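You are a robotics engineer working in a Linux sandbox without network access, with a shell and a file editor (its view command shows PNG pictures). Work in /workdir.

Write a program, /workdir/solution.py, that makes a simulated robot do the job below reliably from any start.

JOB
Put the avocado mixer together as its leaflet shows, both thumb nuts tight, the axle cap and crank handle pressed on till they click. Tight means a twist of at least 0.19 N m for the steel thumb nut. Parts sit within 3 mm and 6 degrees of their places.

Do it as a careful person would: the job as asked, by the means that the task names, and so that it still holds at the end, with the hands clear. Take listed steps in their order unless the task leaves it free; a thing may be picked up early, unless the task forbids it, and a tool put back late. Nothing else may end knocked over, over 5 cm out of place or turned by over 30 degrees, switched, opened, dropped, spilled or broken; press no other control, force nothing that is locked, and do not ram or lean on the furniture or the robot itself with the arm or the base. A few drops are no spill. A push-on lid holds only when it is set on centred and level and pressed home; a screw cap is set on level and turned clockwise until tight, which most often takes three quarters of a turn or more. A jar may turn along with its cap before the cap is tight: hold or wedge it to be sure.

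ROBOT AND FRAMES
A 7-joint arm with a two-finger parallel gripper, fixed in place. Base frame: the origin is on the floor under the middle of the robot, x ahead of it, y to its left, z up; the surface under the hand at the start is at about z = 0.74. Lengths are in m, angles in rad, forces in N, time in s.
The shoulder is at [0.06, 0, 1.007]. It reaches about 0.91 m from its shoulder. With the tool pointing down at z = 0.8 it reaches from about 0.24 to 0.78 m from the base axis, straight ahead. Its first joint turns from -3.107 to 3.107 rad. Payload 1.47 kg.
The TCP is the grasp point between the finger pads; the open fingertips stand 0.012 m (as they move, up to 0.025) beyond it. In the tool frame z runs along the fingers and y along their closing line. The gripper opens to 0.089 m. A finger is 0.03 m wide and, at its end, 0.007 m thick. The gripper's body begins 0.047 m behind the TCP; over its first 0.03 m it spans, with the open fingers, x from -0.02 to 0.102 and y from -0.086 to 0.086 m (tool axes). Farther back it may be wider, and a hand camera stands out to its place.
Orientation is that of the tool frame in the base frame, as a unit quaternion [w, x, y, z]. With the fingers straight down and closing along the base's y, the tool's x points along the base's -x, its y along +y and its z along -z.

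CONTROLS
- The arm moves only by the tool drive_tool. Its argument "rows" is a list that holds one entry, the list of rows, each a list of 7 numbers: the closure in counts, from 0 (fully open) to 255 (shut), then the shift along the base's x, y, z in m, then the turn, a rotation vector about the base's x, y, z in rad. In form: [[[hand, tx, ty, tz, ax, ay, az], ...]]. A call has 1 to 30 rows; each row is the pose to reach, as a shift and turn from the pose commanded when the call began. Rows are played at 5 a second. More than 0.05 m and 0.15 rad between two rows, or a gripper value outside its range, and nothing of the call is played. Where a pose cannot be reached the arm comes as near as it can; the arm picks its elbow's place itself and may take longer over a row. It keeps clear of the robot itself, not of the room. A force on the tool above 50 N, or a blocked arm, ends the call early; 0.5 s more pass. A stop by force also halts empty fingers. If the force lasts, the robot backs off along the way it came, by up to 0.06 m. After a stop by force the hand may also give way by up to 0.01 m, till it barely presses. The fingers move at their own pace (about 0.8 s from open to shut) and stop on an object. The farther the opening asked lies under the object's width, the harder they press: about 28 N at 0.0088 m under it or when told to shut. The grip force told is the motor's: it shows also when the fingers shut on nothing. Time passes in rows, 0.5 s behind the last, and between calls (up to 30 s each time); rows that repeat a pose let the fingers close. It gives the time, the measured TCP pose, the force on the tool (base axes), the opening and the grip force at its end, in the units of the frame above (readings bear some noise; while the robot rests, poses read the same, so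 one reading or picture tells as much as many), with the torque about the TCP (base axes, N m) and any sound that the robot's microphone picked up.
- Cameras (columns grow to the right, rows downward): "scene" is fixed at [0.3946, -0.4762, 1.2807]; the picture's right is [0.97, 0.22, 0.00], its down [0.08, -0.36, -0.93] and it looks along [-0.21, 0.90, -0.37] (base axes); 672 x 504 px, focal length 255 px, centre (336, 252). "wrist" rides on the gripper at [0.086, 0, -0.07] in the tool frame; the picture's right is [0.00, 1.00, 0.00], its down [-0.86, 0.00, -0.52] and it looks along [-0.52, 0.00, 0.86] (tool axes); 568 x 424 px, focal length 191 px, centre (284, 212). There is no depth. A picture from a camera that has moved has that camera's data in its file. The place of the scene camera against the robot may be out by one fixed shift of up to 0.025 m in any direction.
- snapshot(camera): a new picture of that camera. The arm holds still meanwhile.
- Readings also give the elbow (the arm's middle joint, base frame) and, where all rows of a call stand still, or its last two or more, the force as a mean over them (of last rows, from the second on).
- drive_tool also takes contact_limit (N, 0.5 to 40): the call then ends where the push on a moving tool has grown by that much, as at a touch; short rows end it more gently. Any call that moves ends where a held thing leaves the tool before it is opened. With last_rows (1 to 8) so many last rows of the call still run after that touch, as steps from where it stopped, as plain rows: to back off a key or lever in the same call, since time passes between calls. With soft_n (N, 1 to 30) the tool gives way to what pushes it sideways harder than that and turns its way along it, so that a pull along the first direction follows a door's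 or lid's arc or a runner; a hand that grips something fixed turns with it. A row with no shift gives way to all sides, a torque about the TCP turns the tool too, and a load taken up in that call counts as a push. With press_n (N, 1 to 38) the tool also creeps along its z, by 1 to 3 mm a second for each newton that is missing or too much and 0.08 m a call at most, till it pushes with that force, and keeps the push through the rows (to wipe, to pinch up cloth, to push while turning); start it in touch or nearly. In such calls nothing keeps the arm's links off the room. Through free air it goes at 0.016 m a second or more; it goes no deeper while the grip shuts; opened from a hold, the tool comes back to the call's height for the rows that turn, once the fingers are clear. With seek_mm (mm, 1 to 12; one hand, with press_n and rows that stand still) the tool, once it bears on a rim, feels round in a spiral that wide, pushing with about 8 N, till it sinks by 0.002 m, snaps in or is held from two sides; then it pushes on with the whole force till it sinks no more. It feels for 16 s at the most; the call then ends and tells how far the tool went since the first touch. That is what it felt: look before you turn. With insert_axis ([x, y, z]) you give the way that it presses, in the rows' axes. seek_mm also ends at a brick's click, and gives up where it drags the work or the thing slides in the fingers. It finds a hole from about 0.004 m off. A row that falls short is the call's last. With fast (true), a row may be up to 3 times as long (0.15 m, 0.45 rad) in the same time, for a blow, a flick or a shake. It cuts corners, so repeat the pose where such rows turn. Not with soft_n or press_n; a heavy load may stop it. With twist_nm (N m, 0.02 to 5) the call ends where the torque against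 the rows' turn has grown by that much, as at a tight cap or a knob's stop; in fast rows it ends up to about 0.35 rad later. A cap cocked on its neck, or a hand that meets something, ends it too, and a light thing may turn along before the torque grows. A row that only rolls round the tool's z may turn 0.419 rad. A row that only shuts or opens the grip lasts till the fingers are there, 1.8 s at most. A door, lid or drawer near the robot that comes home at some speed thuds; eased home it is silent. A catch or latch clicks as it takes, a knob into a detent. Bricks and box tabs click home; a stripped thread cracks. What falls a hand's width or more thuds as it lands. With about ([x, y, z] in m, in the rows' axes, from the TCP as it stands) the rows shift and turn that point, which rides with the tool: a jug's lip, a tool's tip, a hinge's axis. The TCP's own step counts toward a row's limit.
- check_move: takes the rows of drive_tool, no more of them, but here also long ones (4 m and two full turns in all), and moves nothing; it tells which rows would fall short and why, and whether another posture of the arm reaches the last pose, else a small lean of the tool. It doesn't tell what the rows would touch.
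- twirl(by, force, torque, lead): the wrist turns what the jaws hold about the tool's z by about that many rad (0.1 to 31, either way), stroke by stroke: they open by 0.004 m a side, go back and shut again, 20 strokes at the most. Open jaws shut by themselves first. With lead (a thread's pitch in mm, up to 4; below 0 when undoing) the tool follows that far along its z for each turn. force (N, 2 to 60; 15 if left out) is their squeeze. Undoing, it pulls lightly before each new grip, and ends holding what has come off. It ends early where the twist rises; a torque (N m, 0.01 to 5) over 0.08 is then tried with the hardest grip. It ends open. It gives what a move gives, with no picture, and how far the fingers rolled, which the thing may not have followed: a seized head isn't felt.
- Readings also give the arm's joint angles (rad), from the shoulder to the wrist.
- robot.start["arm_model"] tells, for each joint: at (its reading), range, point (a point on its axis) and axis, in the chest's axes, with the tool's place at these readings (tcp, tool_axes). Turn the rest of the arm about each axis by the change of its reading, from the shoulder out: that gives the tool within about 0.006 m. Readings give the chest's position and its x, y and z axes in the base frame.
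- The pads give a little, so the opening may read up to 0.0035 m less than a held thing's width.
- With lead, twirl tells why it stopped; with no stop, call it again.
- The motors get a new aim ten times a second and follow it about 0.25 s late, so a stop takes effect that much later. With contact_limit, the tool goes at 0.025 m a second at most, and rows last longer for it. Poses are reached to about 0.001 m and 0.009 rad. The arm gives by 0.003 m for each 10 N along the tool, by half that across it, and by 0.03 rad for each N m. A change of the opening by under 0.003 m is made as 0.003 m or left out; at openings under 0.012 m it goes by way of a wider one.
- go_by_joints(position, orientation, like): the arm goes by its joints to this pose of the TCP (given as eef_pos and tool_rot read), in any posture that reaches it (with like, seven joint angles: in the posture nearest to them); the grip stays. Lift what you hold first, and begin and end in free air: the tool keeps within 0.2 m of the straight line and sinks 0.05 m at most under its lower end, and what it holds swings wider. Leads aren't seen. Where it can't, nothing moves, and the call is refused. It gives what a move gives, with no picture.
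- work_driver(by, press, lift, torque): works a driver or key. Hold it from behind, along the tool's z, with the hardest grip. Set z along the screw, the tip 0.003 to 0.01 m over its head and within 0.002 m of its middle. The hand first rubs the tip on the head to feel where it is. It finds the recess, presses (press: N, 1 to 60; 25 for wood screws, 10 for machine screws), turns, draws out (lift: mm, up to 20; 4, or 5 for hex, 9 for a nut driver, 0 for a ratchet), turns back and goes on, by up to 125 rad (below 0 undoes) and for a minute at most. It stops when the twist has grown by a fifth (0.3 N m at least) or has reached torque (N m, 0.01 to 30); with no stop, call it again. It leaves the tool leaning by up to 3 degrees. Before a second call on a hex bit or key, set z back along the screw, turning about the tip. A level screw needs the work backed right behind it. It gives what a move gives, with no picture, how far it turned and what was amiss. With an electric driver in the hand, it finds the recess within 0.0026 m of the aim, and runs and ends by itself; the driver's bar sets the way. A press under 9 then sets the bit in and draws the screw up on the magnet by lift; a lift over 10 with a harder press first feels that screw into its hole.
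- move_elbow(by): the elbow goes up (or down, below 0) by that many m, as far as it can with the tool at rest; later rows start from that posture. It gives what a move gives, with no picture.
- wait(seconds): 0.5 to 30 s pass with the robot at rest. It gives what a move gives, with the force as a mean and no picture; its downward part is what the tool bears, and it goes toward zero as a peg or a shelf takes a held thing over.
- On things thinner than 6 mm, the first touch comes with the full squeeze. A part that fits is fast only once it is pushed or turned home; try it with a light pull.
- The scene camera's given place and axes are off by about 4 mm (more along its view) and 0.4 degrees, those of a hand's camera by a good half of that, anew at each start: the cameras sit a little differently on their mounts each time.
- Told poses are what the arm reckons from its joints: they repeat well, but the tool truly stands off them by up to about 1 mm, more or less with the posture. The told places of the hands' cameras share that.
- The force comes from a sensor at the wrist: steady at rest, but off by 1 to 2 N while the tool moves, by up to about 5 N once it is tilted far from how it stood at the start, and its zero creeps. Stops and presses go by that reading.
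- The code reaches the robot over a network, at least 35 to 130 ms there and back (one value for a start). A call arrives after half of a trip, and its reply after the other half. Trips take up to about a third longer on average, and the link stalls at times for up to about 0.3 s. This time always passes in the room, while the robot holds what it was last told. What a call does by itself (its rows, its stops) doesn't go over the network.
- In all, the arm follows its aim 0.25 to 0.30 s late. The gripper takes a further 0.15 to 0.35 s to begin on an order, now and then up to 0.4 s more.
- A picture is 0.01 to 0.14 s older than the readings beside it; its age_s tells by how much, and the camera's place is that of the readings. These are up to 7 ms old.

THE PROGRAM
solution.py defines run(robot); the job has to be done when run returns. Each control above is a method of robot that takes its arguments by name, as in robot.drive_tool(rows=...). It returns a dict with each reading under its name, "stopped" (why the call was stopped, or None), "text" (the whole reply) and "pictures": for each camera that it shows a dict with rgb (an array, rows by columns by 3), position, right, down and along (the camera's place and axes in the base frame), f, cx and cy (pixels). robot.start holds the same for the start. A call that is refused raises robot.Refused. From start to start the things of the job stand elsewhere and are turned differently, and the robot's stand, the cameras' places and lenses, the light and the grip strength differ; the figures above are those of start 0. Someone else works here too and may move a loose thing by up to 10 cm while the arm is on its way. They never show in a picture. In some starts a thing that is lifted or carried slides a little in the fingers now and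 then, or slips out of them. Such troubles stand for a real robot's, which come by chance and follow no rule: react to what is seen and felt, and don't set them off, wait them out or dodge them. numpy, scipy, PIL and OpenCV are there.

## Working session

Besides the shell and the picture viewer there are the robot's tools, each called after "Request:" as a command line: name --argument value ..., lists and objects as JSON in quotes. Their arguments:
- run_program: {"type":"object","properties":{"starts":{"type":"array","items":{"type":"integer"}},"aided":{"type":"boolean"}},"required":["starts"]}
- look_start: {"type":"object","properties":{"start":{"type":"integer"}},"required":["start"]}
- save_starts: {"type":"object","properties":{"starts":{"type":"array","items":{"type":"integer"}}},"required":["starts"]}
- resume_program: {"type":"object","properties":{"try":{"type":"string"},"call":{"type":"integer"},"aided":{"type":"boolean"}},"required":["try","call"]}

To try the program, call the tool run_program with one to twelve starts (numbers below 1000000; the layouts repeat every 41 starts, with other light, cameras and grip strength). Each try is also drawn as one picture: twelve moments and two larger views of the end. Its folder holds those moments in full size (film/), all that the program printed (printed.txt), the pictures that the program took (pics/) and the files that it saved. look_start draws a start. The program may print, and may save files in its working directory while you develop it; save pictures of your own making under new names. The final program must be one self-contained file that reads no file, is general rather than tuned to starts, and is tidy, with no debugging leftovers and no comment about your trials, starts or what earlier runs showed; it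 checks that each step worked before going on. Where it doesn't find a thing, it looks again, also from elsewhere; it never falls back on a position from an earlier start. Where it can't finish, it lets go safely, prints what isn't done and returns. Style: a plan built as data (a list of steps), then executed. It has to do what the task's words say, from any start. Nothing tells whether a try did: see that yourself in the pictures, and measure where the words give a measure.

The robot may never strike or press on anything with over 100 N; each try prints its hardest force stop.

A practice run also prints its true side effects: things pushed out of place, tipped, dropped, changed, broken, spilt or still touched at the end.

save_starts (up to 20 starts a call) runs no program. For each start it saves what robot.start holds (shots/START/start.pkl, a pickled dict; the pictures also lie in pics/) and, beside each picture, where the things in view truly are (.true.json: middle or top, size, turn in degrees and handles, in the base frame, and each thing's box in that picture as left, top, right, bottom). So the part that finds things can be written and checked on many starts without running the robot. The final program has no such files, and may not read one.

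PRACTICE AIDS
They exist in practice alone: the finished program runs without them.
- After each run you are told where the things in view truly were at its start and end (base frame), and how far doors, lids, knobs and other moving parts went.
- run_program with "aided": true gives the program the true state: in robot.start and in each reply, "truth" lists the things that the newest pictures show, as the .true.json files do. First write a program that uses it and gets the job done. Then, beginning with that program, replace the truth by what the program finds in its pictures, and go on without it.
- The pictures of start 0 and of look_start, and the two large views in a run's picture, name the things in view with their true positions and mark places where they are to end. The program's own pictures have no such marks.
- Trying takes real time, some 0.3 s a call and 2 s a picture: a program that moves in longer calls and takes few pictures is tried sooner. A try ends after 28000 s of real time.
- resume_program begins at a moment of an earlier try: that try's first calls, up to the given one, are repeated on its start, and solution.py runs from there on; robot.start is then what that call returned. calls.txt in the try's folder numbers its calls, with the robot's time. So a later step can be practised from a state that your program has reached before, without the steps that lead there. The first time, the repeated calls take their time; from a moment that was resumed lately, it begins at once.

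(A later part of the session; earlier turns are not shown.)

Request:
run_program --starts '[82,85,88,91,94,97,100,103,106,109]'

```text
start 82: the program ran to its end; ended at 1112 s after 682 calls; force stops 0; side effects: none; picture: runs/048_start82/film.png
truly, at the start (base frame, m): mixer stand middle [0.415, 0.445, 0.831], turned -59.0 degrees; mixer bowl middle [0.3, 0.689, 0.778], turned 84.0 degrees; splash guard middle [0.546, 0.288, 0.751], turned -46.0 degrees; mashing paddle middle [0.108, 0.57, 0.82], turned -39.0 degrees; gear deck middle [0.331, 0.338, 0.761], turned -46.0 degrees; top plate middle [0.277, 0.287, 0.758], turned -46.0 degrees; short axle middle [0.444, 0.193, 0.772], turned -69.0 degrees; crank axle middle [0.462, 0.149, 0.791], turned -69.0 degrees; brass bushing middle [0.477, 0.007, 0.749], turned -86.0 degrees; small gear middle [0.175, 0.646, 0.75], turned 175.0 degrees; double gear middle [0.164, 0.292, 0.758], turned -137.0 degrees; drive gear middle [0.352, 0.108, 0.758], turned 41.0 degrees; spacer sleeve middle [0.452, 0.055, 0.759], turned -12.0 degrees; spacer sleeve middle [0.568, 0.172, 0.759], turned 130.0 degrees; crank arm middle [-0.043, 0.499, 0.755], turned -127.0 degrees; steel thumb nut middle [0.667, 0.169, 0.747], turned -121.0 degrees
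truly, at the end (base frame, m): mixer stand middle [0.415, 0.445, 0.831], turned -59.0 degrees; mixer bowl middle [0.414, 0.444, 0.788], turned 146.0 degrees; splash guard middle [0.414, 0.444, 0.831], turned -27.0 degrees; mashing paddle middle [0.414, 0.444, 0.824], turned -61.0 degrees; gear deck middle [0.415, 0.444, 0.858], turned -59.0 degrees; top plate middle [0.415, 0.445, 0.905], turned -59.0 degrees; double gear middle [0.431, 0.417, 0.882], turned -91.0 degrees; drive gear middle [0.447, 0.39, 0.882], turned 61.0 degrees; crank arm middle [0.433, 0.413, 0.928], turned 120.0 degrees; steel thumb nut middle [0.364, 0.531, 0.914], turned -134.0 degrees; steel thumb nut middle [0.466, 0.359, 0.914], turned -89.0 degrees; axle cap middle [0.446, 0.391, 0.943], turned 27.0 degrees; crank handle middle [0.419, 0.436, 0.952], turned 123.0 degrees; plate rest middle [0.303, 0.312, 0.747], turned -46.0 degrees; axle holder middle [0.453, 0.171, 0.748], turned -69.0 degrees
t=1112 calls=682 cpu=67 mem=290M
The mixer is put together.

start 85: the program ran to its end; ended at 1155 s after 703 calls; force stops 0; side effects: none; picture: runs/048_start85/film.png
truly, at the start (base frame, m): mixer stand middle [0.403, 0.417, 0.831], turned -45.0 degrees; mixer bowl middle [0.338, 0.667, 0.778], turned 130.0 degrees; splash guard middle [0.571, 0.295, 0.751], turned 53.0 degrees; mashing paddle middle [0.185, 0.598, 0.82], turned -42.0 degrees; gear deck middle [0.335, 0.323, 0.761], turned -50.0 degrees; top plate middle [0.279, 0.275, 0.758], turned -50.0 degrees; short axle middle [0.483, 0.222, 0.772], turned -61.0 degrees; crank axle middle [0.506, 0.18, 0.791], turned -61.0 degrees; brass bushing middle [0.569, 0.152, 0.749], turned -126.0 degrees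; small gear middle [0.509, 0.464, 0.75], turned -83.0 degrees; double gear middle [0.17, 0.472, 0.762], turned 133.0 degrees; drive gear middle [0.227, 0.184, 0.758], turned -6.0 degrees; spacer sleeve middle [0.515, 0.107, 0.759], turned 171.0 degrees; spacer sleeve middle [0.398, 0.139, 0.759], turned 139.0 degrees; crank arm middle [0.107, 0.433, 0.755], turned -26.0 degrees; steel thumb nut middle [0.456, 0.126, 0.747], turned -152.0 degrees
truly, at the end (base frame, m): mixer stand middle [0.403, 0.417, 0.831], turned -45.0 degrees; mixer bowl middle [0.403, 0.416, 0.788], turned -156.0 degrees; splash guard middle [0.403, 0.416, 0.831], turned 68.0 degrees; gear deck middle [0.402, 0.416, 0.858], turned -45.0 degrees; top plate middle [0.403, 0.417, 0.905], turned -45.0 degrees; brass bushing middle [0.403, 0.417, 0.863], turned -97.0 degrees; double gear middle [0.425, 0.394, 0.882], turned 151.0 degrees; drive gear middle [0.447, 0.371, 0.882], turned 13.0 degrees; crank arm middle [0.428, 0.39, 0.928], turned 135.0 degrees; steel thumb nut middle [0.332, 0.488, 0.914], turned -121.0 degrees; steel thumb nut middle [0.473, 0.346, 0.914], turned 108.0 degrees; axle cap middle [0.446, 0.372, 0.943], turned 74.0 degrees; crank handle middle [0.408, 0.409, 0.952], turned -74.0 degrees; plate rest middle [0.306, 0.299, 0.747], turned -50.0 degrees; axle holder middle [0.495, 0.201, 0.748], turned -61.0 degrees
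t=1155 calls=703 cpu=66 mem=279M
The mixer is put together.

start 88: the program ran to its end; ended at 1158 s after 662 calls; force stops 0; side effects: none; picture: runs/048_start88/film.png
truly, at the start (base frame, m): mixer stand middle [0.485, 0.412, 0.831], turned -47.0 degrees; mixer bowl middle [0.461, 0.646, 0.778], turned 45.0 degrees; splash guard middle [0.672, 0.28, 0.751], turned -49.0 degrees; mashing paddle middle [0.184, 0.548, 0.82], turned -45.0 degrees; gear deck middle [0.385, 0.353, 0.761], turned -43.0 degrees; top plate middle [0.334, 0.299, 0.758], turned -43.0 degrees; short axle middle [0.495, 0.235, 0.772], turned -33.0 degrees; crank axle middle [0.535, 0.209, 0.791], turned -33.0 degrees; brass bushing middle [0.433, 0.1, 0.749], turned -124.0 degrees; small gear middle [0.116, 0.444, 0.75], turned -117.0 degrees; double gear middle [0.18, 0.34, 0.758], turned -167.0 degrees; drive gear middle [0.199, 0.453, 0.768], turned 26.0 degrees; spacer sleeve middle [0.786, 0.174, 0.759], turned -128.0 degrees; spacer sleeve middle [0.391, 0.131, 0.759], turned -82.0 degrees; crank arm middle [0.342, 0.547, 0.755], turned 112.0 degrees; steel thumb nut middle [0.606, 0.011, 0.747], turned -146.0 degrees
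truly, at the end (base frame, m): mixer stand middle [0.485, 0.412, 0.831], turned -47.0 degrees; mixer bowl middle [0.486, 0.412, 0.788], turned 178.0 degrees; splash guard middle [0.486, 0.412, 0.831], turned -33.0 degrees; gear deck middle [0.485, 0.412, 0.858], turned -47.0 degrees; top plate middle [0.485, 0.412, 0.905], turned -47.0 degrees; double gear middle [0.507, 0.389, 0.882], turned 101.0 degrees; drive gear middle [0.528, 0.366, 0.882], turned -106.0 degrees; spacer sleeve middle [0.416, 0.485, 0.883], turned -39.0 degrees; crank arm middle [0.509, 0.385, 0.928], turned 133.0 degrees; steel thumb nut middle [0.417, 0.485, 0.914], turned -117.0 degrees; steel thumb nut middle [0.554, 0.339, 0.914], turned 100.0 degrees; axle cap middle [0.527, 0.367, 0.943], turned 114.0 degrees; crank handle middle [0.49, 0.405, 0.952], turned 136.0 degrees; plate rest middle [0.359, 0.326, 0.747], turned -43.0 degrees; axle holder middle [0.515, 0.222, 0.748], turned -34.0 degrees
t=1158 calls=662 cpu=104 mem=290M
The mixer is put together.

start 91: the program ran to its end; ended at 1535 s after 910 calls; force stops 0; side effects: none; picture: runs/048_start91/film.png
truly, at the start (base frame, m): mixer stand middle [0.415, 0.411, 0.831], turned -48.0 degrees; mixer bowl middle [0.307, 0.642, 0.778], turned 18.0 degrees; splash guard middle [0.538, 0.236, 0.751], turned -142.0 degrees; mashing paddle middle [0.114, 0.548, 0.82], turned -45.0 degrees; gear deck middle [0.295, 0.341, 0.761], turned -45.0 degrees; top plate middle [0.243, 0.288, 0.758], turned -45.0 degrees; short axle middle [0.408, 0.194, 0.772], turned -42.0 degrees; crank axle middle [0.444, 0.162, 0.791], turned -42.0 degrees; brass bushing middle [0.141, 0.281, 0.749], turned 168.0 degrees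; small gear middle [0.143, 0.411, 0.76], turned -14.0 degrees; double gear middle [0.054, 0.386, 0.758], turned -42.0 degrees; drive gear middle [0.142, 0.666, 0.758], turned 170.0 degrees; spacer sleeve middle [0.606, 0.307, 0.759], turned 66.0 degrees; spacer sleeve middle [0.41, 0.06, 0.759], turned 104.0 degrees; crank arm middle [0.004, 0.482, 0.755], turned 111.0 degrees; steel thumb nut middle [0.477, -0.016, 0.747], turned 64.0 degrees
truly, at the end (base frame, m): mixer stand middle [0.414, 0.411, 0.831], turned -48.0 degrees; mixer bowl middle [0.414, 0.411, 0.788], turned 62.0 degrees; splash guard middle [0.414, 0.411, 0.831], turned -126.0 degrees; mashing paddle middle [0.414, 0.411, 0.824], turned -47.0 degrees; gear deck middle [0.414, 0.411, 0.858], turned -48.0 degrees; top plate middle [0.414, 0.411, 0.905], turned -48.0 degrees; brass bushing middle [0.414, 0.411, 0.863], turned 135.0 degrees; small gear middle [0.414, 0.411, 0.883], turned -107.0 degrees; double gear middle [0.435, 0.387, 0.882], turned -130.0 degrees; drive gear middle [0.457, 0.364, 0.882], turned 131.0 degrees; spacer sleeve middle [0.347, 0.484, 0.883], turned 147.0 degrees; crank arm middle [0.438, 0.385, 0.928], turned 131.0 degrees; steel thumb nut middle [0.347, 0.485, 0.914], turned 107.0 degrees; steel thumb nut middle [0.482, 0.337, 0.914], turned 48.0 degrees; axle cap middle [0.455, 0.365, 0.943], turned -54.0 degrees; crank handle middle [0.42, 0.405, 0.951], turned -159.0 degrees
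[None c45]   TROUBLE the fingers did not close on it as they should
[short axle c287]   TROUBLE it does not sit in its place
[short axle c314]   TROUBLE it slipped out of the fingers
[handle c814]   TROUBLE it slipped out of the fingers
t=1535 calls=910 cpu=129 mem=294M
The mixer is put together.

start 94: the program ran to its end; ended at 1384 s after 782 calls; force stops 0; side effects: none; picture: runs/048_start94/film.png
truly, at the start (base frame, m): mixer stand middle [0.462, 0.34, 0.831], turned -48.0 degrees; mixer bowl middle [0.514, 0.575, 0.778], turned 43.0 degrees; splash guard middle [0.635, 0.219, 0.751], turned 129.0 degrees; mashing paddle middle [0.184, 0.477, 0.82], turned -45.0 degrees; gear deck middle [0.387, 0.26, 0.761], turned -45.0 degrees; top plate middle [0.335, 0.208, 0.758], turned -45.0 degrees; short axle middle [0.531, 0.128, 0.772], turned -32.0 degrees; crank axle middle [0.572, 0.102, 0.791], turned -32.0 degrees; brass bushing middle [0.194, 0.247, 0.749], turned 16.0 degrees; small gear middle [0.43, 0.528, 0.75], turned -76.0 degrees; double gear middle [0.363, 0.573, 0.758], turned -136.0 degrees; drive gear middle [0.297, 0.15, 0.758], turned -59.0 degrees; spacer sleeve middle [0.444, 0.06, 0.759], turned -13.0 degrees; spacer sleeve middle [0.474, 0.034, 0.759], turned -102.0 degrees; crank arm middle [0.153, 0.324, 0.755], turned 34.0 degrees; steel thumb nut middle [0.49, 0.086, 0.747], turned -145.0 degrees
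truly, at the end (base frame, m): mixer stand middle [0.462, 0.339, 0.831], turned -48.0 degrees; mixer bowl middle [0.461, 0.339, 0.788], turned -81.0 degrees; splash guard middle [0.461, 0.34, 0.831], turned 162.0 degrees; gear deck middle [0.462, 0.339, 0.858], turned -48.0 degrees; top plate middle [0.462, 0.339, 0.905], turned -49.0 degrees; short axle middle [0.483, 0.315, 0.88], turned 10.0 degrees; brass bushing middle [0.462, 0.339, 0.863], turned -1.0 degrees; double gear middle [0.484, 0.315, 0.882], turned 160.0 degrees; drive gear middle [0.504, 0.292, 0.882], turned -107.0 degrees; spacer sleeve middle [0.396, 0.414, 0.883], turned 89.0 degrees; crank arm middle [0.486, 0.312, 0.928], turned 130.0 degrees; steel thumb nut middle [0.528, 0.265, 0.914], turned -60.0 degrees; steel thumb nut middle [0.395, 0.414, 0.914], turned 169.0 degrees; axle cap middle [0.502, 0.292, 0.943], turned 151.0 degrees; crank handle middle [0.468, 0.333, 0.951], turned 103.0 degrees; plate rest middle [0.361, 0.233, 0.747], turned -45.0 degrees
[first sleeve c295]   TROUBLE it slipped out of the fingers
[top plate c424]   TROUBLE it slipped out of the fingers
t=1384 calls=782 cpu=110 mem=358M
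The mixer is put together.

start 97: the program ran to its end; ended at 1207 s after 717 calls; force stops 0; side effects: none; picture: runs/048_start97/film.png
truly, at the start (base frame, m): mixer stand middle [0.556, 0.307, 0.831], turned -54.0 degrees; mixer bowl middle [0.481, 0.524, 0.778], turned 140.0 degrees; splash guard middle [0.676, 0.121, 0.751], turned 122.0 degrees; mashing paddle middle [0.255, 0.407, 0.82], turned -45.0 degrees; gear deck middle [0.468, 0.206, 0.761], turned -38.0 degrees; top plate middle [0.422, 0.148, 0.758], turned -38.0 degrees; short axle middle [0.569, 0.043, 0.772], turned -47.0 degrees; crank axle middle [0.602, 0.008, 0.791], turned -47.0 degrees; small gear middle [0.227, 0.521, 0.75], turned -176.0 degrees; double gear middle [0.098, 0.359, 0.758], turned 112.0 degrees; drive gear middle [0.384, 0.065, 0.758], turned 12.0 degrees; spacer sleeve middle [0.612, -0.055, 0.759], turned -147.0 degrees; spacer sleeve middle [0.687, -0.144, 0.759], turned -66.0 degrees; crank arm middle [0.147, 0.297, 0.755], turned -107.0 degrees; steel thumb nut middle [0.683, -0.041, 0.747], turned -9.0 degrees; steel thumb nut middle [0.634, -0.175, 0.747], turned 174.0 degrees
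truly, at the end (base frame, m): mixer stand middle [0.556, 0.307, 0.831], turned -53.0 degrees; mixer bowl middle [0.555, 0.307, 0.788], turned 55.0 degrees; splash guard middle [0.555, 0.307, 0.831], turned 144.0 degrees; mashing paddle middle [0.555, 0.307, 0.824], turned -58.0 degrees; gear deck middle [0.555, 0.307, 0.858], turned -53.0 degrees; top plate middle [0.556, 0.307, 0.905], turned -54.0 degrees; double gear middle [0.574, 0.281, 0.882], turned -2.0 degrees; drive gear middle [0.593, 0.256, 0.882], turned 69.0 degrees; spacer sleeve middle [0.496, 0.388, 0.883], turned -40.0 degrees; crank arm middle [0.575, 0.276, 0.928], turned 131.0 degrees; steel thumb nut middle [0.615, 0.227, 0.914], turned -92.0 degrees; steel thumb nut middle [0.496, 0.387, 0.914], turned -165.0 degrees; axle cap middle [0.592, 0.256, 0.943], turned -45.0 degrees; crank handle middle [0.557, 0.296, 0.952], turned 38.0 degrees; plate rest middle [0.444, 0.176, 0.747], turned -38.0 degrees; axle holder middle [0.585, 0.026, 0.748], turned -48.0 degrees
[top plate c327]   TROUBLE it slipped out of the fingers
t=1207 calls=717 cpu=65 mem=275M
The mixer is put together.

start 100: the program ran to its end; ended at 1193 s after 728 calls; force stops 0; side effects: none; picture: runs/048_start100/film.png
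truly, at the start (base frame, m): mixer stand middle [0.469, 0.417, 0.831], turned -45.0 degrees; mixer bowl middle [0.363, 0.64, 0.778], turned -17.0 degrees; splash guard middle [0.665, 0.267, 0.751], turned -59.0 degrees; mashing paddle middle [0.17, 0.531, 0.82], turned -55.0 degrees; gear deck middle [0.381, 0.342, 0.761], turned -44.0 degrees; top plate middle [0.33, 0.289, 0.758], turned -44.0 degrees; short axle middle [0.562, 0.196, 0.772], turned -38.0 degrees; crank axle middle [0.6, 0.166, 0.791], turned -38.0 degrees; brass bushing middle [0.653, 0.1, 0.749], turned 36.0 degrees; small gear middle [0.215, 0.329, 0.75], turned 8.0 degrees; double gear middle [0.481, 0.546, 0.758], turned -143.0 degrees; drive gear middle [0.587, 0.458, 0.758], turned 146.0 degrees; spacer sleeve middle [0.297, 0.244, 0.759], turned 33.0 degrees; spacer sleeve middle [0.678, 0.057, 0.759], turned -27.0 degrees; crank arm middle [0.257, 0.709, 0.755], turned 44.0 degrees; steel thumb nut middle [0.745, 0.179, 0.747], turned -41.0 degrees
truly, at the end (base frame, m): mixer stand middle [0.468, 0.417, 0.831], turned -45.0 degrees; mixer bowl middle [0.469, 0.417, 0.788], turned 43.0 degrees; splash guard middle [0.469, 0.417, 0.831], turned -46.0 degrees; mashing paddle middle [0.468, 0.417, 0.824], turned -41.0 degrees; gear deck middle [0.468, 0.417, 0.858], turned -45.0 degrees; top plate middle [0.468, 0.418, 0.905], turned -46.0 degrees; small gear middle [0.469, 0.417, 0.882], turned -41.0 degrees; double gear middle [0.491, 0.395, 0.882], turned 127.0 degrees; drive gear middle [0.513, 0.372, 0.882], turned 134.0 degrees; spacer sleeve middle [0.398, 0.489, 0.883], turned 48.0 degrees; spacer sleeve middle [0.539, 0.346, 0.883], turned 92.0 degrees; crank arm middle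 [0.494, 0.392, 0.928], turned 132.0 degrees; steel thumb nut middle [0.398, 0.489, 0.914], turned -2.0 degrees; steel thumb nut middle [0.539, 0.346, 0.914], turned 79.0 degrees; axle cap middle [0.512, 0.373, 0.943], turned 166.0 degrees; crank handle middle [0.476, 0.413, 0.951], turned -75.0 degrees
[paddle c89]   TROUBLE it slipped out of the fingers
t=1193 calls=728 cpu=77 mem=303M
The mixer is put together.

start 103: the program ran to its end; ended at 1269 s after 530 calls; force stops 0; side effects: none; picture: runs/048_start103/film.png
truly, at the start (base frame, m): mixer stand middle [0.602, 0.385, 0.831], turned -120.0 degrees; mixer bowl middle [0.412, 0.492, 0.778], turned -88.0 degrees; splash guard middle [0.688, 0.143, 0.751], turned -45.0 degrees; mashing paddle middle [0.265, 0.398, 0.82], turned -42.0 degrees; gear deck middle [0.495, 0.222, 0.761], turned -56.0 degrees; top plate middle [0.433, 0.181, 0.758], turned -56.0 degrees; short axle middle [0.63, 0.065, 0.772], turned -49.0 degrees; crank axle middle [0.662, 0.029, 0.791], turned -49.0 degrees; brass bushing middle [0.513, -0.03, 0.749], turned -94.0 degrees; small gear middle [0.174, 0.444, 0.75], turned 41.0 degrees; double gear middle [0.372, 0.364, 0.759], turned 54.0 degrees; drive gear middle [0.169, 0.37, 0.768], turned 136.0 degrees; spacer sleeve middle [0.675, -0.101, 0.759], turned -9.0 degrees; spacer sleeve middle [0.668, -0.159, 0.759], turned -21.0 degrees; crank arm middle [0.255, 0.223, 0.755], turned -7.0 degrees; steel thumb nut middle [0.752, 0.059, 0.747], turned -66.0 degrees
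truly, at the end (base frame, m): mixer stand middle [0.553, 0.353, 0.831], turned -77.0 degrees; mixer bowl middle [0.554, 0.353, 0.788], turned -59.0 degrees; splash guard middle [0.554, 0.353, 0.831], turned -16.0 degrees; mashing paddle middle [0.554, 0.353, 0.824], turned -77.0 degrees; gear deck middle [0.553, 0.353, 0.858], turned -77.0 degrees; top plate middle [0.433, 0.18, 0.758], turned -56.0 degrees; short axle middle [0.56, 0.321, 0.88], turned -3.0 degrees; crank axle middle [0.588, 0.241, 0.76], turned -77.0 degrees; small gear middle [0.174, 0.444, 0.75], turned 41.0 degrees; double gear middle [0.372, 0.364, 0.759], turned 54.0 degrees; drive gear middle [0.169, 0.37, 0.768], turned 136.0 degrees; spacer sleeve middle [0.675, -0.101, 0.759], turned -9.0 degrees; spacer sleeve middle [0.668, -0.159, 0.759], turned -21.0 degrees; crank arm middle [0.255, 0.223, 0.755], turned -7.0 degrees; steel thumb nut middle [0.752, 0.059, 0.747], turned -66.0 degrees; steel thumb nut middle [0.747, -0.084, 0.747], turned -179.0 degrees
[crank axle c228]   TROUBLE it slipped out of the fingers
[crank axle c248]   TROUBLE the fingers did not close on it as they should
[crank axle c255]   TROUBLE it has been moved
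[crank axle c267]   TROUBLE the fingers did not close on it as they should
[crank axle c323]   TROUBLE the fingers did not close on it as they should
[crank axle c335]   TROUBLE the fingers did not close on it as they should
[crank axle c353]   TROUBLE the fingers did not close on it as they should
[crank axle c385]   TROUBLE the fingers met something on their way down
[crank axle c441]   TROUBLE the fingers did not close on it as they should
[crank axle c499]   TROUBLE the fingers did not close on it as they should
[crank axle c511]   TROUBLE the fingers did not close on it as they should
[crank axle c527]   TROUBLE it has been moved
t=1269 calls=530 cpu=358 mem=362M
Stopped at the crank axle: it has been moved. Not fitted: crank axle, small gear, double gear, drive gear, first sleeve, second sleeve, top plate, first nut, second nut, crank arm, handle, cap.

start 106: the program ran to its end; ended at 1518 s after 868 calls; force stops 1, the hardest at 50 N; side effects: none; picture: runs/048_start106/film.png
truly, at the start (base frame, m): mixer stand middle [0.593, 0.514, 0.831], turned -127.0 degrees; mixer bowl middle [0.505, 0.688, 0.778], turned -132.0 degrees; splash guard middle [0.676, 0.366, 0.751], turned -53.0 degrees; mashing paddle middle [0.296, 0.557, 0.82], turned -43.0 degrees; gear deck middle [0.489, 0.339, 0.761], turned -40.0 degrees; top plate middle [0.442, 0.281, 0.758], turned -40.0 degrees; short axle middle [0.634, 0.251, 0.772], turned -45.0 degrees; crank axle middle [0.668, 0.217, 0.791], turned -45.0 degrees; brass bushing middle [0.287, 0.365, 0.749], turned 169.0 degrees; small gear middle [0.237, 0.417, 0.75], turned 132.0 degrees; double gear middle [0.425, 0.558, 0.758], turned -43.0 degrees; drive gear middle [0.19, 0.632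, 0.758], turned -51.0 degrees; spacer sleeve middle [0.538, 0.122, 0.759], turned 87.0 degrees; spacer sleeve middle [0.633, 0.143, 0.759], turned 57.0 degrees; crank arm middle [0.22, 0.521, 0.761], turned -152.0 degrees; steel thumb nut middle [0.675, 0.088, 0.747], turned 149.0 degrees
truly, at the end (base frame, m): mixer stand middle [0.531, 0.425, 0.831], turned -40.0 degrees; mixer bowl middle [0.53, 0.425, 0.788], turned -100.0 degrees; splash guard middle [0.53, 0.426, 0.831], turned -8.0 degrees; gear deck middle [0.53, 0.425, 0.858], turned -40.0 degrees; top plate middle [0.53, 0.425, 0.905], turned -40.0 degrees; small gear middle [0.531, 0.425, 0.882], turned 140.0 degrees; double gear middle [0.555, 0.405, 0.882], turned -71.0 degrees; drive gear middle [0.579, 0.384, 0.882], turned -102.0 degrees; spacer sleeve middle [0.607, 0.361, 0.883], turned 15.0 degrees; spacer sleeve middle [0.454, 0.489, 0.883], turned 93.0 degrees; crank arm middle [0.559, 0.402, 0.928], turned 137.0 degrees; steel thumb nut middle [0.608, 0.361, 0.914], turned 111.0 degrees; axle cap middle [0.578, 0.385, 0.943], turned 16.0 degrees; crank handle middle [0.538, 0.421, 0.952], turned -80.0 degrees; plate rest middle [0.465, 0.309, 0.747], turned -40.0 degrees; axle holder middle [0.651, 0.234, 0.748], turned -45.0 degrees
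[first nut c532]   TROUBLE it slipped out of the fingers
t=1518 calls=868 cpu=119 mem=295M
The mixer is put together.

start 109: the program ran to its end; ended at 1270 s after 738 calls; force stops 0; side effects: none; picture: runs/048_start109/film.png
truly, at the start (base frame, m): mixer stand middle [0.597, 0.362, 0.831], turned -143.0 degrees; mixer bowl middle [0.416, 0.507, 0.778], turned 38.0 degrees; splash guard middle [0.708, 0.101, 0.751], turned -40.0 degrees; mashing paddle middle [0.238, 0.414, 0.82], turned -46.0 degrees; gear deck middle [0.467, 0.194, 0.761], turned -44.0 degrees; top plate middle [0.415, 0.141, 0.758], turned -44.0 degrees; short axle middle [0.562, 0.065, 0.772], turned -35.0 degrees; crank axle middle [0.602, 0.037, 0.791], turned -35.0 degrees; brass bushing middle [0.572, -0.018, 0.749], turned 13.0 degrees; small gear middle [0.311, 0.148, 0.75], turned 127.0 degrees; double gear middle [0.347, 0.403, 0.758], turned 106.0 degrees; drive gear middle [0.139, 0.32, 0.758], turned -104.0 degrees; spacer sleeve middle [0.64, -0.007, 0.759], turned -93.0 degrees; spacer sleeve middle [0.601, 0.164, 0.759], turned 149.0 degrees; crank arm middle [0.212, 0.252, 0.755], turned -56.0 degrees; steel thumb nut middle [0.677, 0.256, 0.747], turned -19.0 degrees
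truly, at the end (base frame, m): mixer stand middle [0.527, 0.337, 0.831], turned 171.0 degrees; mixer bowl middle [0.527, 0.338, 0.788], turned 1.0 degrees; splash guard middle [0.527, 0.338, 0.831], turned -19.0 degrees; mashing paddle middle [0.527, 0.337, 0.824], turned -10.0 degrees; gear deck middle [0.527, 0.338, 0.858], turned 171.0 degrees; top plate middle [0.527, 0.338, 0.905], turned 171.0 degrees; small gear middle [0.527, 0.338, 0.882], turned 110.0 degrees; double gear middle [0.495, 0.343, 0.882], turned 112.0 degrees; drive gear middle [0.464, 0.347, 0.882], turned 173.0 degrees; spacer sleeve middle [0.428, 0.353, 0.883], turned -72.0 degrees; spacer sleeve middle [0.625, 0.323, 0.883], turned 170.0 degrees; crank arm middle [0.49, 0.343, 0.928], turned -7.0 degrees; steel thumb nut middle [0.626, 0.323, 0.914], turned -57.0 degrees; steel thumb nut middle [0.428, 0.352, 0.914], turned 174.0 degrees; axle cap middle [0.464, 0.347, 0.943], turned -101.0 degrees; crank handle middle [0.517, 0.34, 0.952], turned 156.0 degrees
t=1270 calls=738 cpu=78 mem=294M
The mixer is put together.
```

```bash
cd /workdir/dev; grep -h wiggle ../runs/048_start*/log.txt | tr -s ' ' | tr '\n' ';'; echo; grep -n -B12 -A8 -i "force" ../runs/048_start106/log.txt | cut -c1-170 | head -60; echo; sed -n '/== 6 crank axle/,$p' ../runs/048_start103/log.txt | cut -c1-150 | head -90
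```

```text
 wiggle [ 2. -1.2]; wiggle [ 1.9 -1.1]; wiggle [ 1.8 -1.8]; wiggle [ 2.8 -0.2]; wiggle [ 2.3 -0.6]; wiggle [ 2. -1.6]; wiggle [ 1.9 -1.5]; wiggle [ 1.8 -1.7]; wiggle [ 1.2 -1.9]; wiggle [ 1.4 -2. ]; wiggle [ 1.7 -1.9]; wiggle [ 2. -1.2]; wiggle [ 2.4 -1.6]; wiggle [ 1.2 -1.6]; wiggle [ 0.6 -3.1]; wiggle [ 1.5 -1.9]; wiggle [ 1.2 -2.6]; wiggle [ 1.7 -2.2]; wiggle [ 2.1 -1.8]; wiggle [ 1.5 -2.1];
11-   DRAGGED [0.5556 0.4786] 42.7
12-pulls 149 [(1, 150), (1, 120), (1, 150), (-1, 330), (-1, 330), (-1, 0), (-1, 330), (-1, 330), (1, 150), (1, 180), (1, 150), (1, 150), (1, 180), (1, 180), (-1, 30), (1,
13-   dragged [5.7 3.9 0.3] [0.09, -0.09, 0.05]  w 7.7
14-   DRAG 1 [0.5556 0.4786] 42.7 [-0.0323  0.0285] tool 44
15-   stand jump 2.9 fit 0.61
16-   DRAGGED [0.5378 0.4947] 53.7
17-pulls 147 [(-1, 330), (-1, 330), (-1, 330), (-1, 330), (1, 150), (1, 150), (1, 150), (1, 150), (1, 180), (1, 150), (-1, 330), (-1, 330), (1, 180)]
18-   dragged [-6.6 -2.8 -0.1] [-0.07, -0.04, 0.06]  w 7.7
19-   DRAG -1 [0.5378 0.4947] 53.7 [ 0.0477 -0.0292] tool 60
20-   stand jump 2.7 fit 0.60
21-   DRAGGED [0.5627 0.4768] 68.3
22-pulls 145 [(-1, 0), (1, 150), (1, 150), (1, 150), (1, 150), (1, 180), (1, 210), (-1, 330), (1, 180)]
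23:   dragged [ 4.2 -0.4  0.1] [0.04, -0.11, 0.04] stopped in row 4: the force on the tool  w 7.7
24-   DRAG -1 [0.5627 0.4768] 68.3 [ 0.0068 -0.0015] tool 85
25-   stand jump 1.0 fit 0.59
26-   DRAGGED [0.5664 0.4762] 70.0
27-pulls 146 [(1, 150), (1, 150), (1, 150), (1, 150), (1, 180), (1, 150), (-1, 330), (-1, 330), (1, 180)]
28-   dragged [ 3.5 -2.8  0.1] [0.01, -0.11, 0.1]  w 7.7
29-   DRAG 1 [0.5664 0.4762] 70.0 [-0.0502  0.028 ] tool 62
30-   stand jump 1.3 fit 0.60
31-   DRAGGED [0.5421 0.4987] 85.1
--
151-   there? 0.64 of 0.64, fit 0.76 [ 0.  -0.8  0. ]
152-   picked w 22.1 [-0.1 -0.  -0.4] [ 0.4 -1.2  0.2]
153-   hold 0.63 0.59 [-0.  0.  0.] [ 0. -3. -0.] 
154-   in hand c326 p72 
155-   stand stayed? 0.57 of 0.56
156-   gap 4.5 [0.2 0.3] [-0.3 -0.2 -0.5] 
157-   press 14 gap 4.2 [-1.8 -1.4  6.8] 
158-   press 14 gap 4.0 [-2.1 -1.2 10.2] 
159-   press 21 gap 2.6 [-2.3 -2.5 13.7] 
160-   press 21 gap 2.4 [-4.1 -4.1 17.9] 
161-   press 28 gap -0.3 [-4.4 -4.  19.4] 
162-     >> 342 stops so far 1, the hardest at 50 N
163:     >> 342 stopped in row 4: the force on the tool passed its limit at 50 N (the readings are from after the stop); the commanded pose is now the measured one
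164-   press 28 gap -0.4 [-4.6 -3.8 22.9] 
165-     >> 343 stops so far 1, the hardest at 50 N
166-   press 28 gap -0.4 [0.4 0.8 4.4] 
167-     >> 344 stops so far 1, the hardest at 50 N
168-   press 28 gap -0.6 [-5.4 -4.8 17. ] 
169-     >> 345 stops so far 1, the hardest at 50 N
170-   press 28 gap -0.7 [-5.1 -4.5 22.5] 
171-     >> 346 stops so far 1, the hardest at 50 N

== 6 crank axle call 217 t=402 cpu=44
   located c221 p62 [0.662 0.028 0.792] r 0.60 fit 0.50 
   plan crank axle 7 0.3 pitch 0 8.66 [ 0.  0. 70.] roll -24 42
   there? 0.53 of 0.53, fit 0.50 [0.8 0.  0. ]
   picked w 8.7 [ 0.  -0.  -0.5] [0.3 0.3 0.5]
     >> 227 stopped in row 11: the held thing left the tool; the commanded pose is now the measured one
  TROUBLE it slipped out of the fingers
     >> 237 out of reach, approached as far as the arm can row 1
   search crank axle 0.35
   located c242 p69 [0.589 0.241 0.76 ] r 0.58 fit 0.65 
   plan crank axle 4 inf
   plan crank axle 4 inf
   plan crank axle 31 11.1 pitch 55 8.66 [ 0.  0. 74.] roll -100 -105
   there? 0.66 of 0.66, fit 0.65 [-0.8 -0.8 -0. ]
   picked w 0.0 [-0.  -0.  -0.1] [0.3 0.3 0.2]
  TROUBLE the fingers did not close on it as they should
   search crank axle 0.34
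   located c253 p72 [0.589 0.241 0.76 ] r 0.58 fit 0.65 
   plan crank axle 4 inf
   plan crank axle 4 inf
   plan crank axle 31 11.7 pitch -45 8.66 [ 0.   0.  73.7] roll 82 75
   there? 0.25 of 0.30, fit 0.65 [-4.8  2.4  0. ]
  TROUBLE it has been moved
   search crank axle 0.33
   located c261 p75 [0.589 0.241 0.761] r 0.58 fit 0.64 
   plan crank axle 4 inf
   plan crank axle 4 inf
   plan crank axle 31 11.6 pitch -45 8.66 [ 0.   0.  73.7] roll 82 75
   there? 0.26 of 0.32, fit 0.64 [-4.8  4.   0. ]
   picked w 0.0 [-0.7  0.  -0. ] [0.3 0.3 0.1]
  TROUBLE the fingers did not close on it as they should
     >> 277 out of reach, approached as far as the arm can row 1
   search crank axle 0.19
   not at crank axle [0.703 0.318 0.745] 1
   search crank axle 0.04
   not at crank axle [0.278 0.273 0.752] 2
   search crank axle 0.04
   not at crank axle [0.263 0.286 0.752] 3
   search crank axle 0.00
   not at crank axle [0.715 0.19  0.745] 4
     >> 304 out of reach, approached as far as the arm can row 1
   search crank axle 0.34
   located c317 p99 [0.589 0.241 0.761] r 0.58 fit 0.65 
   plan crank axle 4 inf
   plan crank axle 4 inf
   plan crank axle 31 16.6 pitch -45 8.66 [ 0.   0.  73.7] roll 82 75
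   there? 0.23 of 0.33, fit 0.65 [-4.8  3.2  0. ]
   picked w 0.0 [-0.3 -0.  -1.2] [ 0.2  0.4 -0. ]
  TROUBLE the fingers did not close on it as they should
   search crank axle 0.34
   located c329 p102 [0.589 0.241 0.761] r 0.58 fit 0.65 
   plan crank axle 4 inf
   plan crank axle 4 inf
   plan crank axle 31 17.5 pitch 50 9.5 [ 0.  0. 69.] roll -109 -91
   there? 0.67 of 0.67, fit 0.65 [-0.8 -1.6 -0. ]
   picked w 0.0 [-0.2  0.  -0.4] [0.2 0.4 0.1]
  TROUBLE the fingers did not close on it as they should
   search crank axle 0.22
   located c348 p109 [0.587 0.232 0.744] r 0.58 fit 0.53 
   plan crank axle 4 14.8 pitch 90 6 [ 0.   0.  88.5] roll -102 -102
   there? 0.52 of 0.56, fit 0.53 [0. 8. 0.]
   picked w 0.0 [ 0.4  0.  -2.1] [0.2 0.4 0.2]
  TROUBLE the fingers did not close on it as they should
   search crank axle 0.18
   not at crank axle [0.587 0.232 0.744] 0
   search crank axle 0.16
   not at crank axle [0.721 0.299 0.746] 1
   search crank axle 0.05
   not at crank axle [0.283 0.268 0.752] 2
   not at crank axle [ 0.371 -0.034  0.801] 3
   search crank axle 0.20
   located c382 p124 [0.656 0.056 0.752] r 0.60 fit 0.50 
   plan crank axle 4 inf
   plan crank axle 4 10.5 pitch -125 6 [ 0.   0.  88.6] roll -58 -58
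   there? 0.37 of 0.37, fit 0.50 [-1.6  0.8  0. ]
  TROUBLE the fingers met something on their way down
   search crank axle 0.03
   not at crank axle [0.656 0.056 0.752] 0
   search crank axle 0.07
   not at crank axle [0.605 0.068 0.744] 1
   search crank axle 0.20
   not at crank axle [0.587 0.222 0.745] 2
   not at crank axle [0.568 0.271 0.909] 3
   search crank axle 0.09
   not at crank axle [0.656 0.056 0.759] 4
     >> 413 out of reach, approached as far as the arm can row 1
     >> 416 out of reach, approached as far as the arm can row 1
   search crank axle 0.36
   located c435 p148 [0.586 0.24  0.76 ] r 0.58 fit 0.64 
   plan crank axle 4 inf
```

View /workdir/runs/048_start103/film.png

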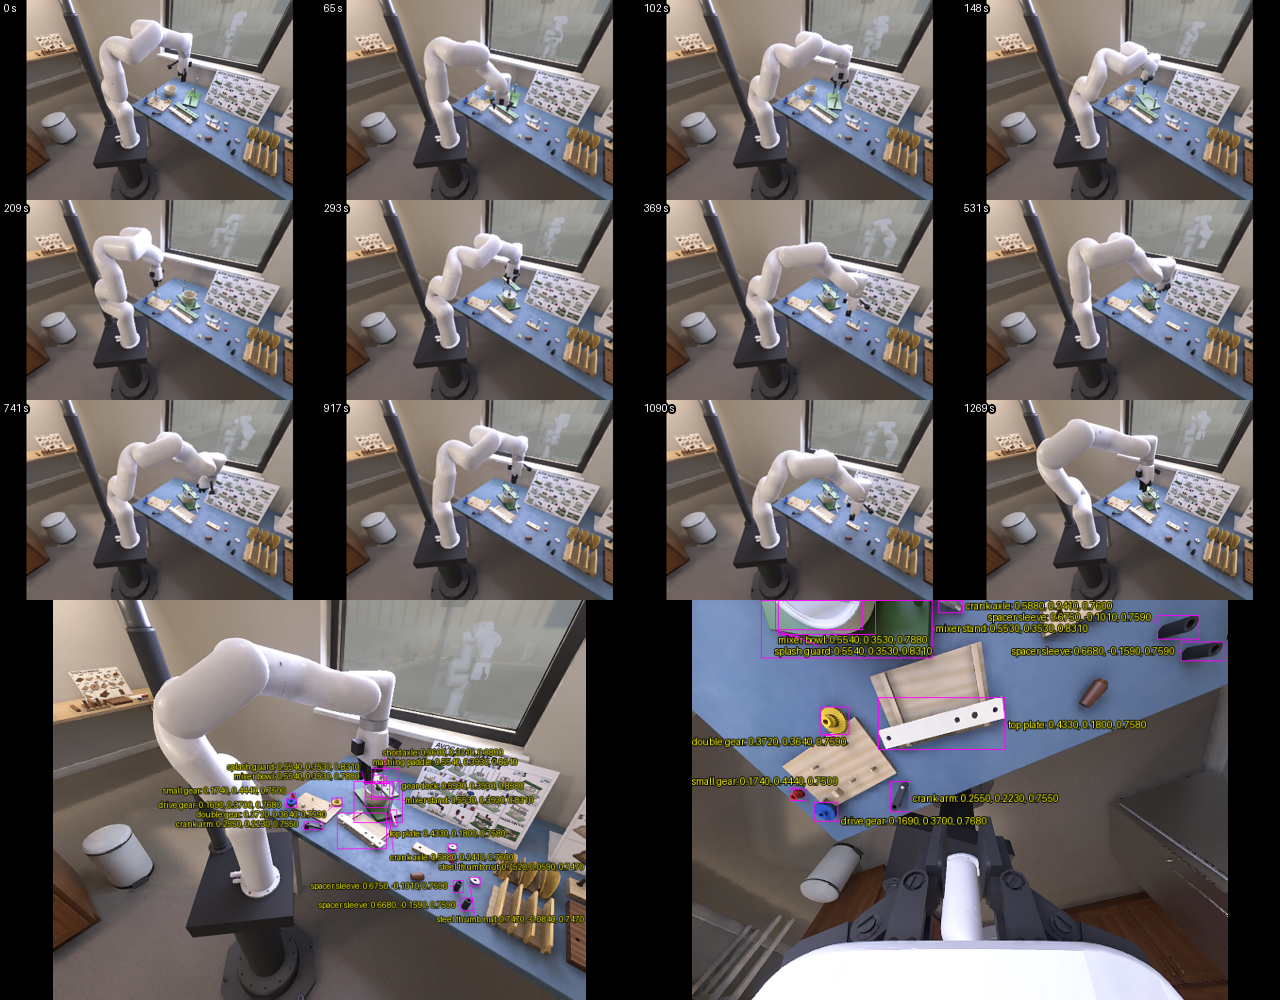

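```bash
cd /workdir/dev; cat pv.py; cat rl.py; ls ../runs/048_start103/pics | sed -n '130,150p' | tr '\n' ' '; python pv.py 048_start103 1 68 69 70 72
```

```text
# pv.py RUN FIRSTPIC n n n : crops of the run's pictures (FIRSTPIC = p-number of the first snapshot in the folder)
from rl import *
run,first,*ks=sys.argv[1:]; fs=[f for f in files(run) if not f.split('/')[-1].startswith('000')]
ims=[cv2.imread(fs[int(k)-int(first)]+'.png')[20:330,104:464] for k in ks]
while len(ims)%3: ims.append(ims[0]*0)
cv2.imwrite('/tmp/a.png',np.vstack([np.hstack(ims[i:i+3]) for i in range(0,len(ims),3)]))
# helpers for looking at a run's pictures: pic(run,n) is the n-th snapshot (p-number in the log)
from tf import *
def files(run): return [f[:-4] for f in sorted(glob.glob(f'/workdir/runs/{run}/pics/*wrist.png'),key=lambda f:int(f.split('/')[-1].split('_')[0]))]
def state(run,k):
    s=pickle.load(open(f'/workdir/runs/{run}/state{k}.pkl','rb')); B=Bench(); M=np.load(f'/workdir/runs/{run}/maps.npz')
    B.top,B.bare,B.searched,B.ground=(M[k] for k in('top','bare','searched','ground'))
    P=lambda r:r and Pose(*r)
    for n,(po,se,h,fit,ls) in s['parts'].items():
        p=B.parts[n]; p.pose,p.seat,p.handled,p.fit,p.last_seen=P(po),P(se),h,fit,ls
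    return B,P(s['corr']),s
def view(run,n,corr=Pose(),op=.03,extra=(),first=0):
    fs=files(run); p=load(fs[n-first-(0 if fs[0].split('/')[-1].startswith('000') else 1)]); t=View(p).told@MOUNT.inverse()
    v=View(p,corr,[(hand_shape(op),t),*extra]); v.tool=t; return v
def room_pic(B,extra=()):
    im=np.zeros(B.top.shape+(3,),np.uint8); im[B.top]=(70,70,70); im[B.bare]=(90,120,200); im[B.ground>TABLE+.001]=(200,120,60); im[B.ground>TABLE+.03]=(255,60,60)
    im[covered(B.bulks())>0]=(60,200,60)
    for r in (.25,.64,.7,.8): cv2.circle(im,WORLD.cells(SHOULDER)[::-1].tolist(),int(r/WORLD.step),(255,255,255),1)
    return im[420:,420:][::-1,::-1]
def shots(run):
    f=open(f'/workdir/runs/{run}/shots.pkl','rb'); out={}
    while True:
        try: p,c,t=pickle.load(f); out[p]=(c,t)
        except EOFError: return out
258_wrist.png 267_wrist.json 267_wrist.png 269_wrist.json 269_wrist.png 271_wrist.json 271_wrist.png 275_wrist.json 275_wrist.png 277_wrist.json 277_wrist.png 279_wrist.json 279_wrist.png 282_wrist.json 282_wrist.png 289_wrist.json 289_wrist.png 291_wrist.json 291_wrist.png 294_wrist.json 294_wrist.png 
```

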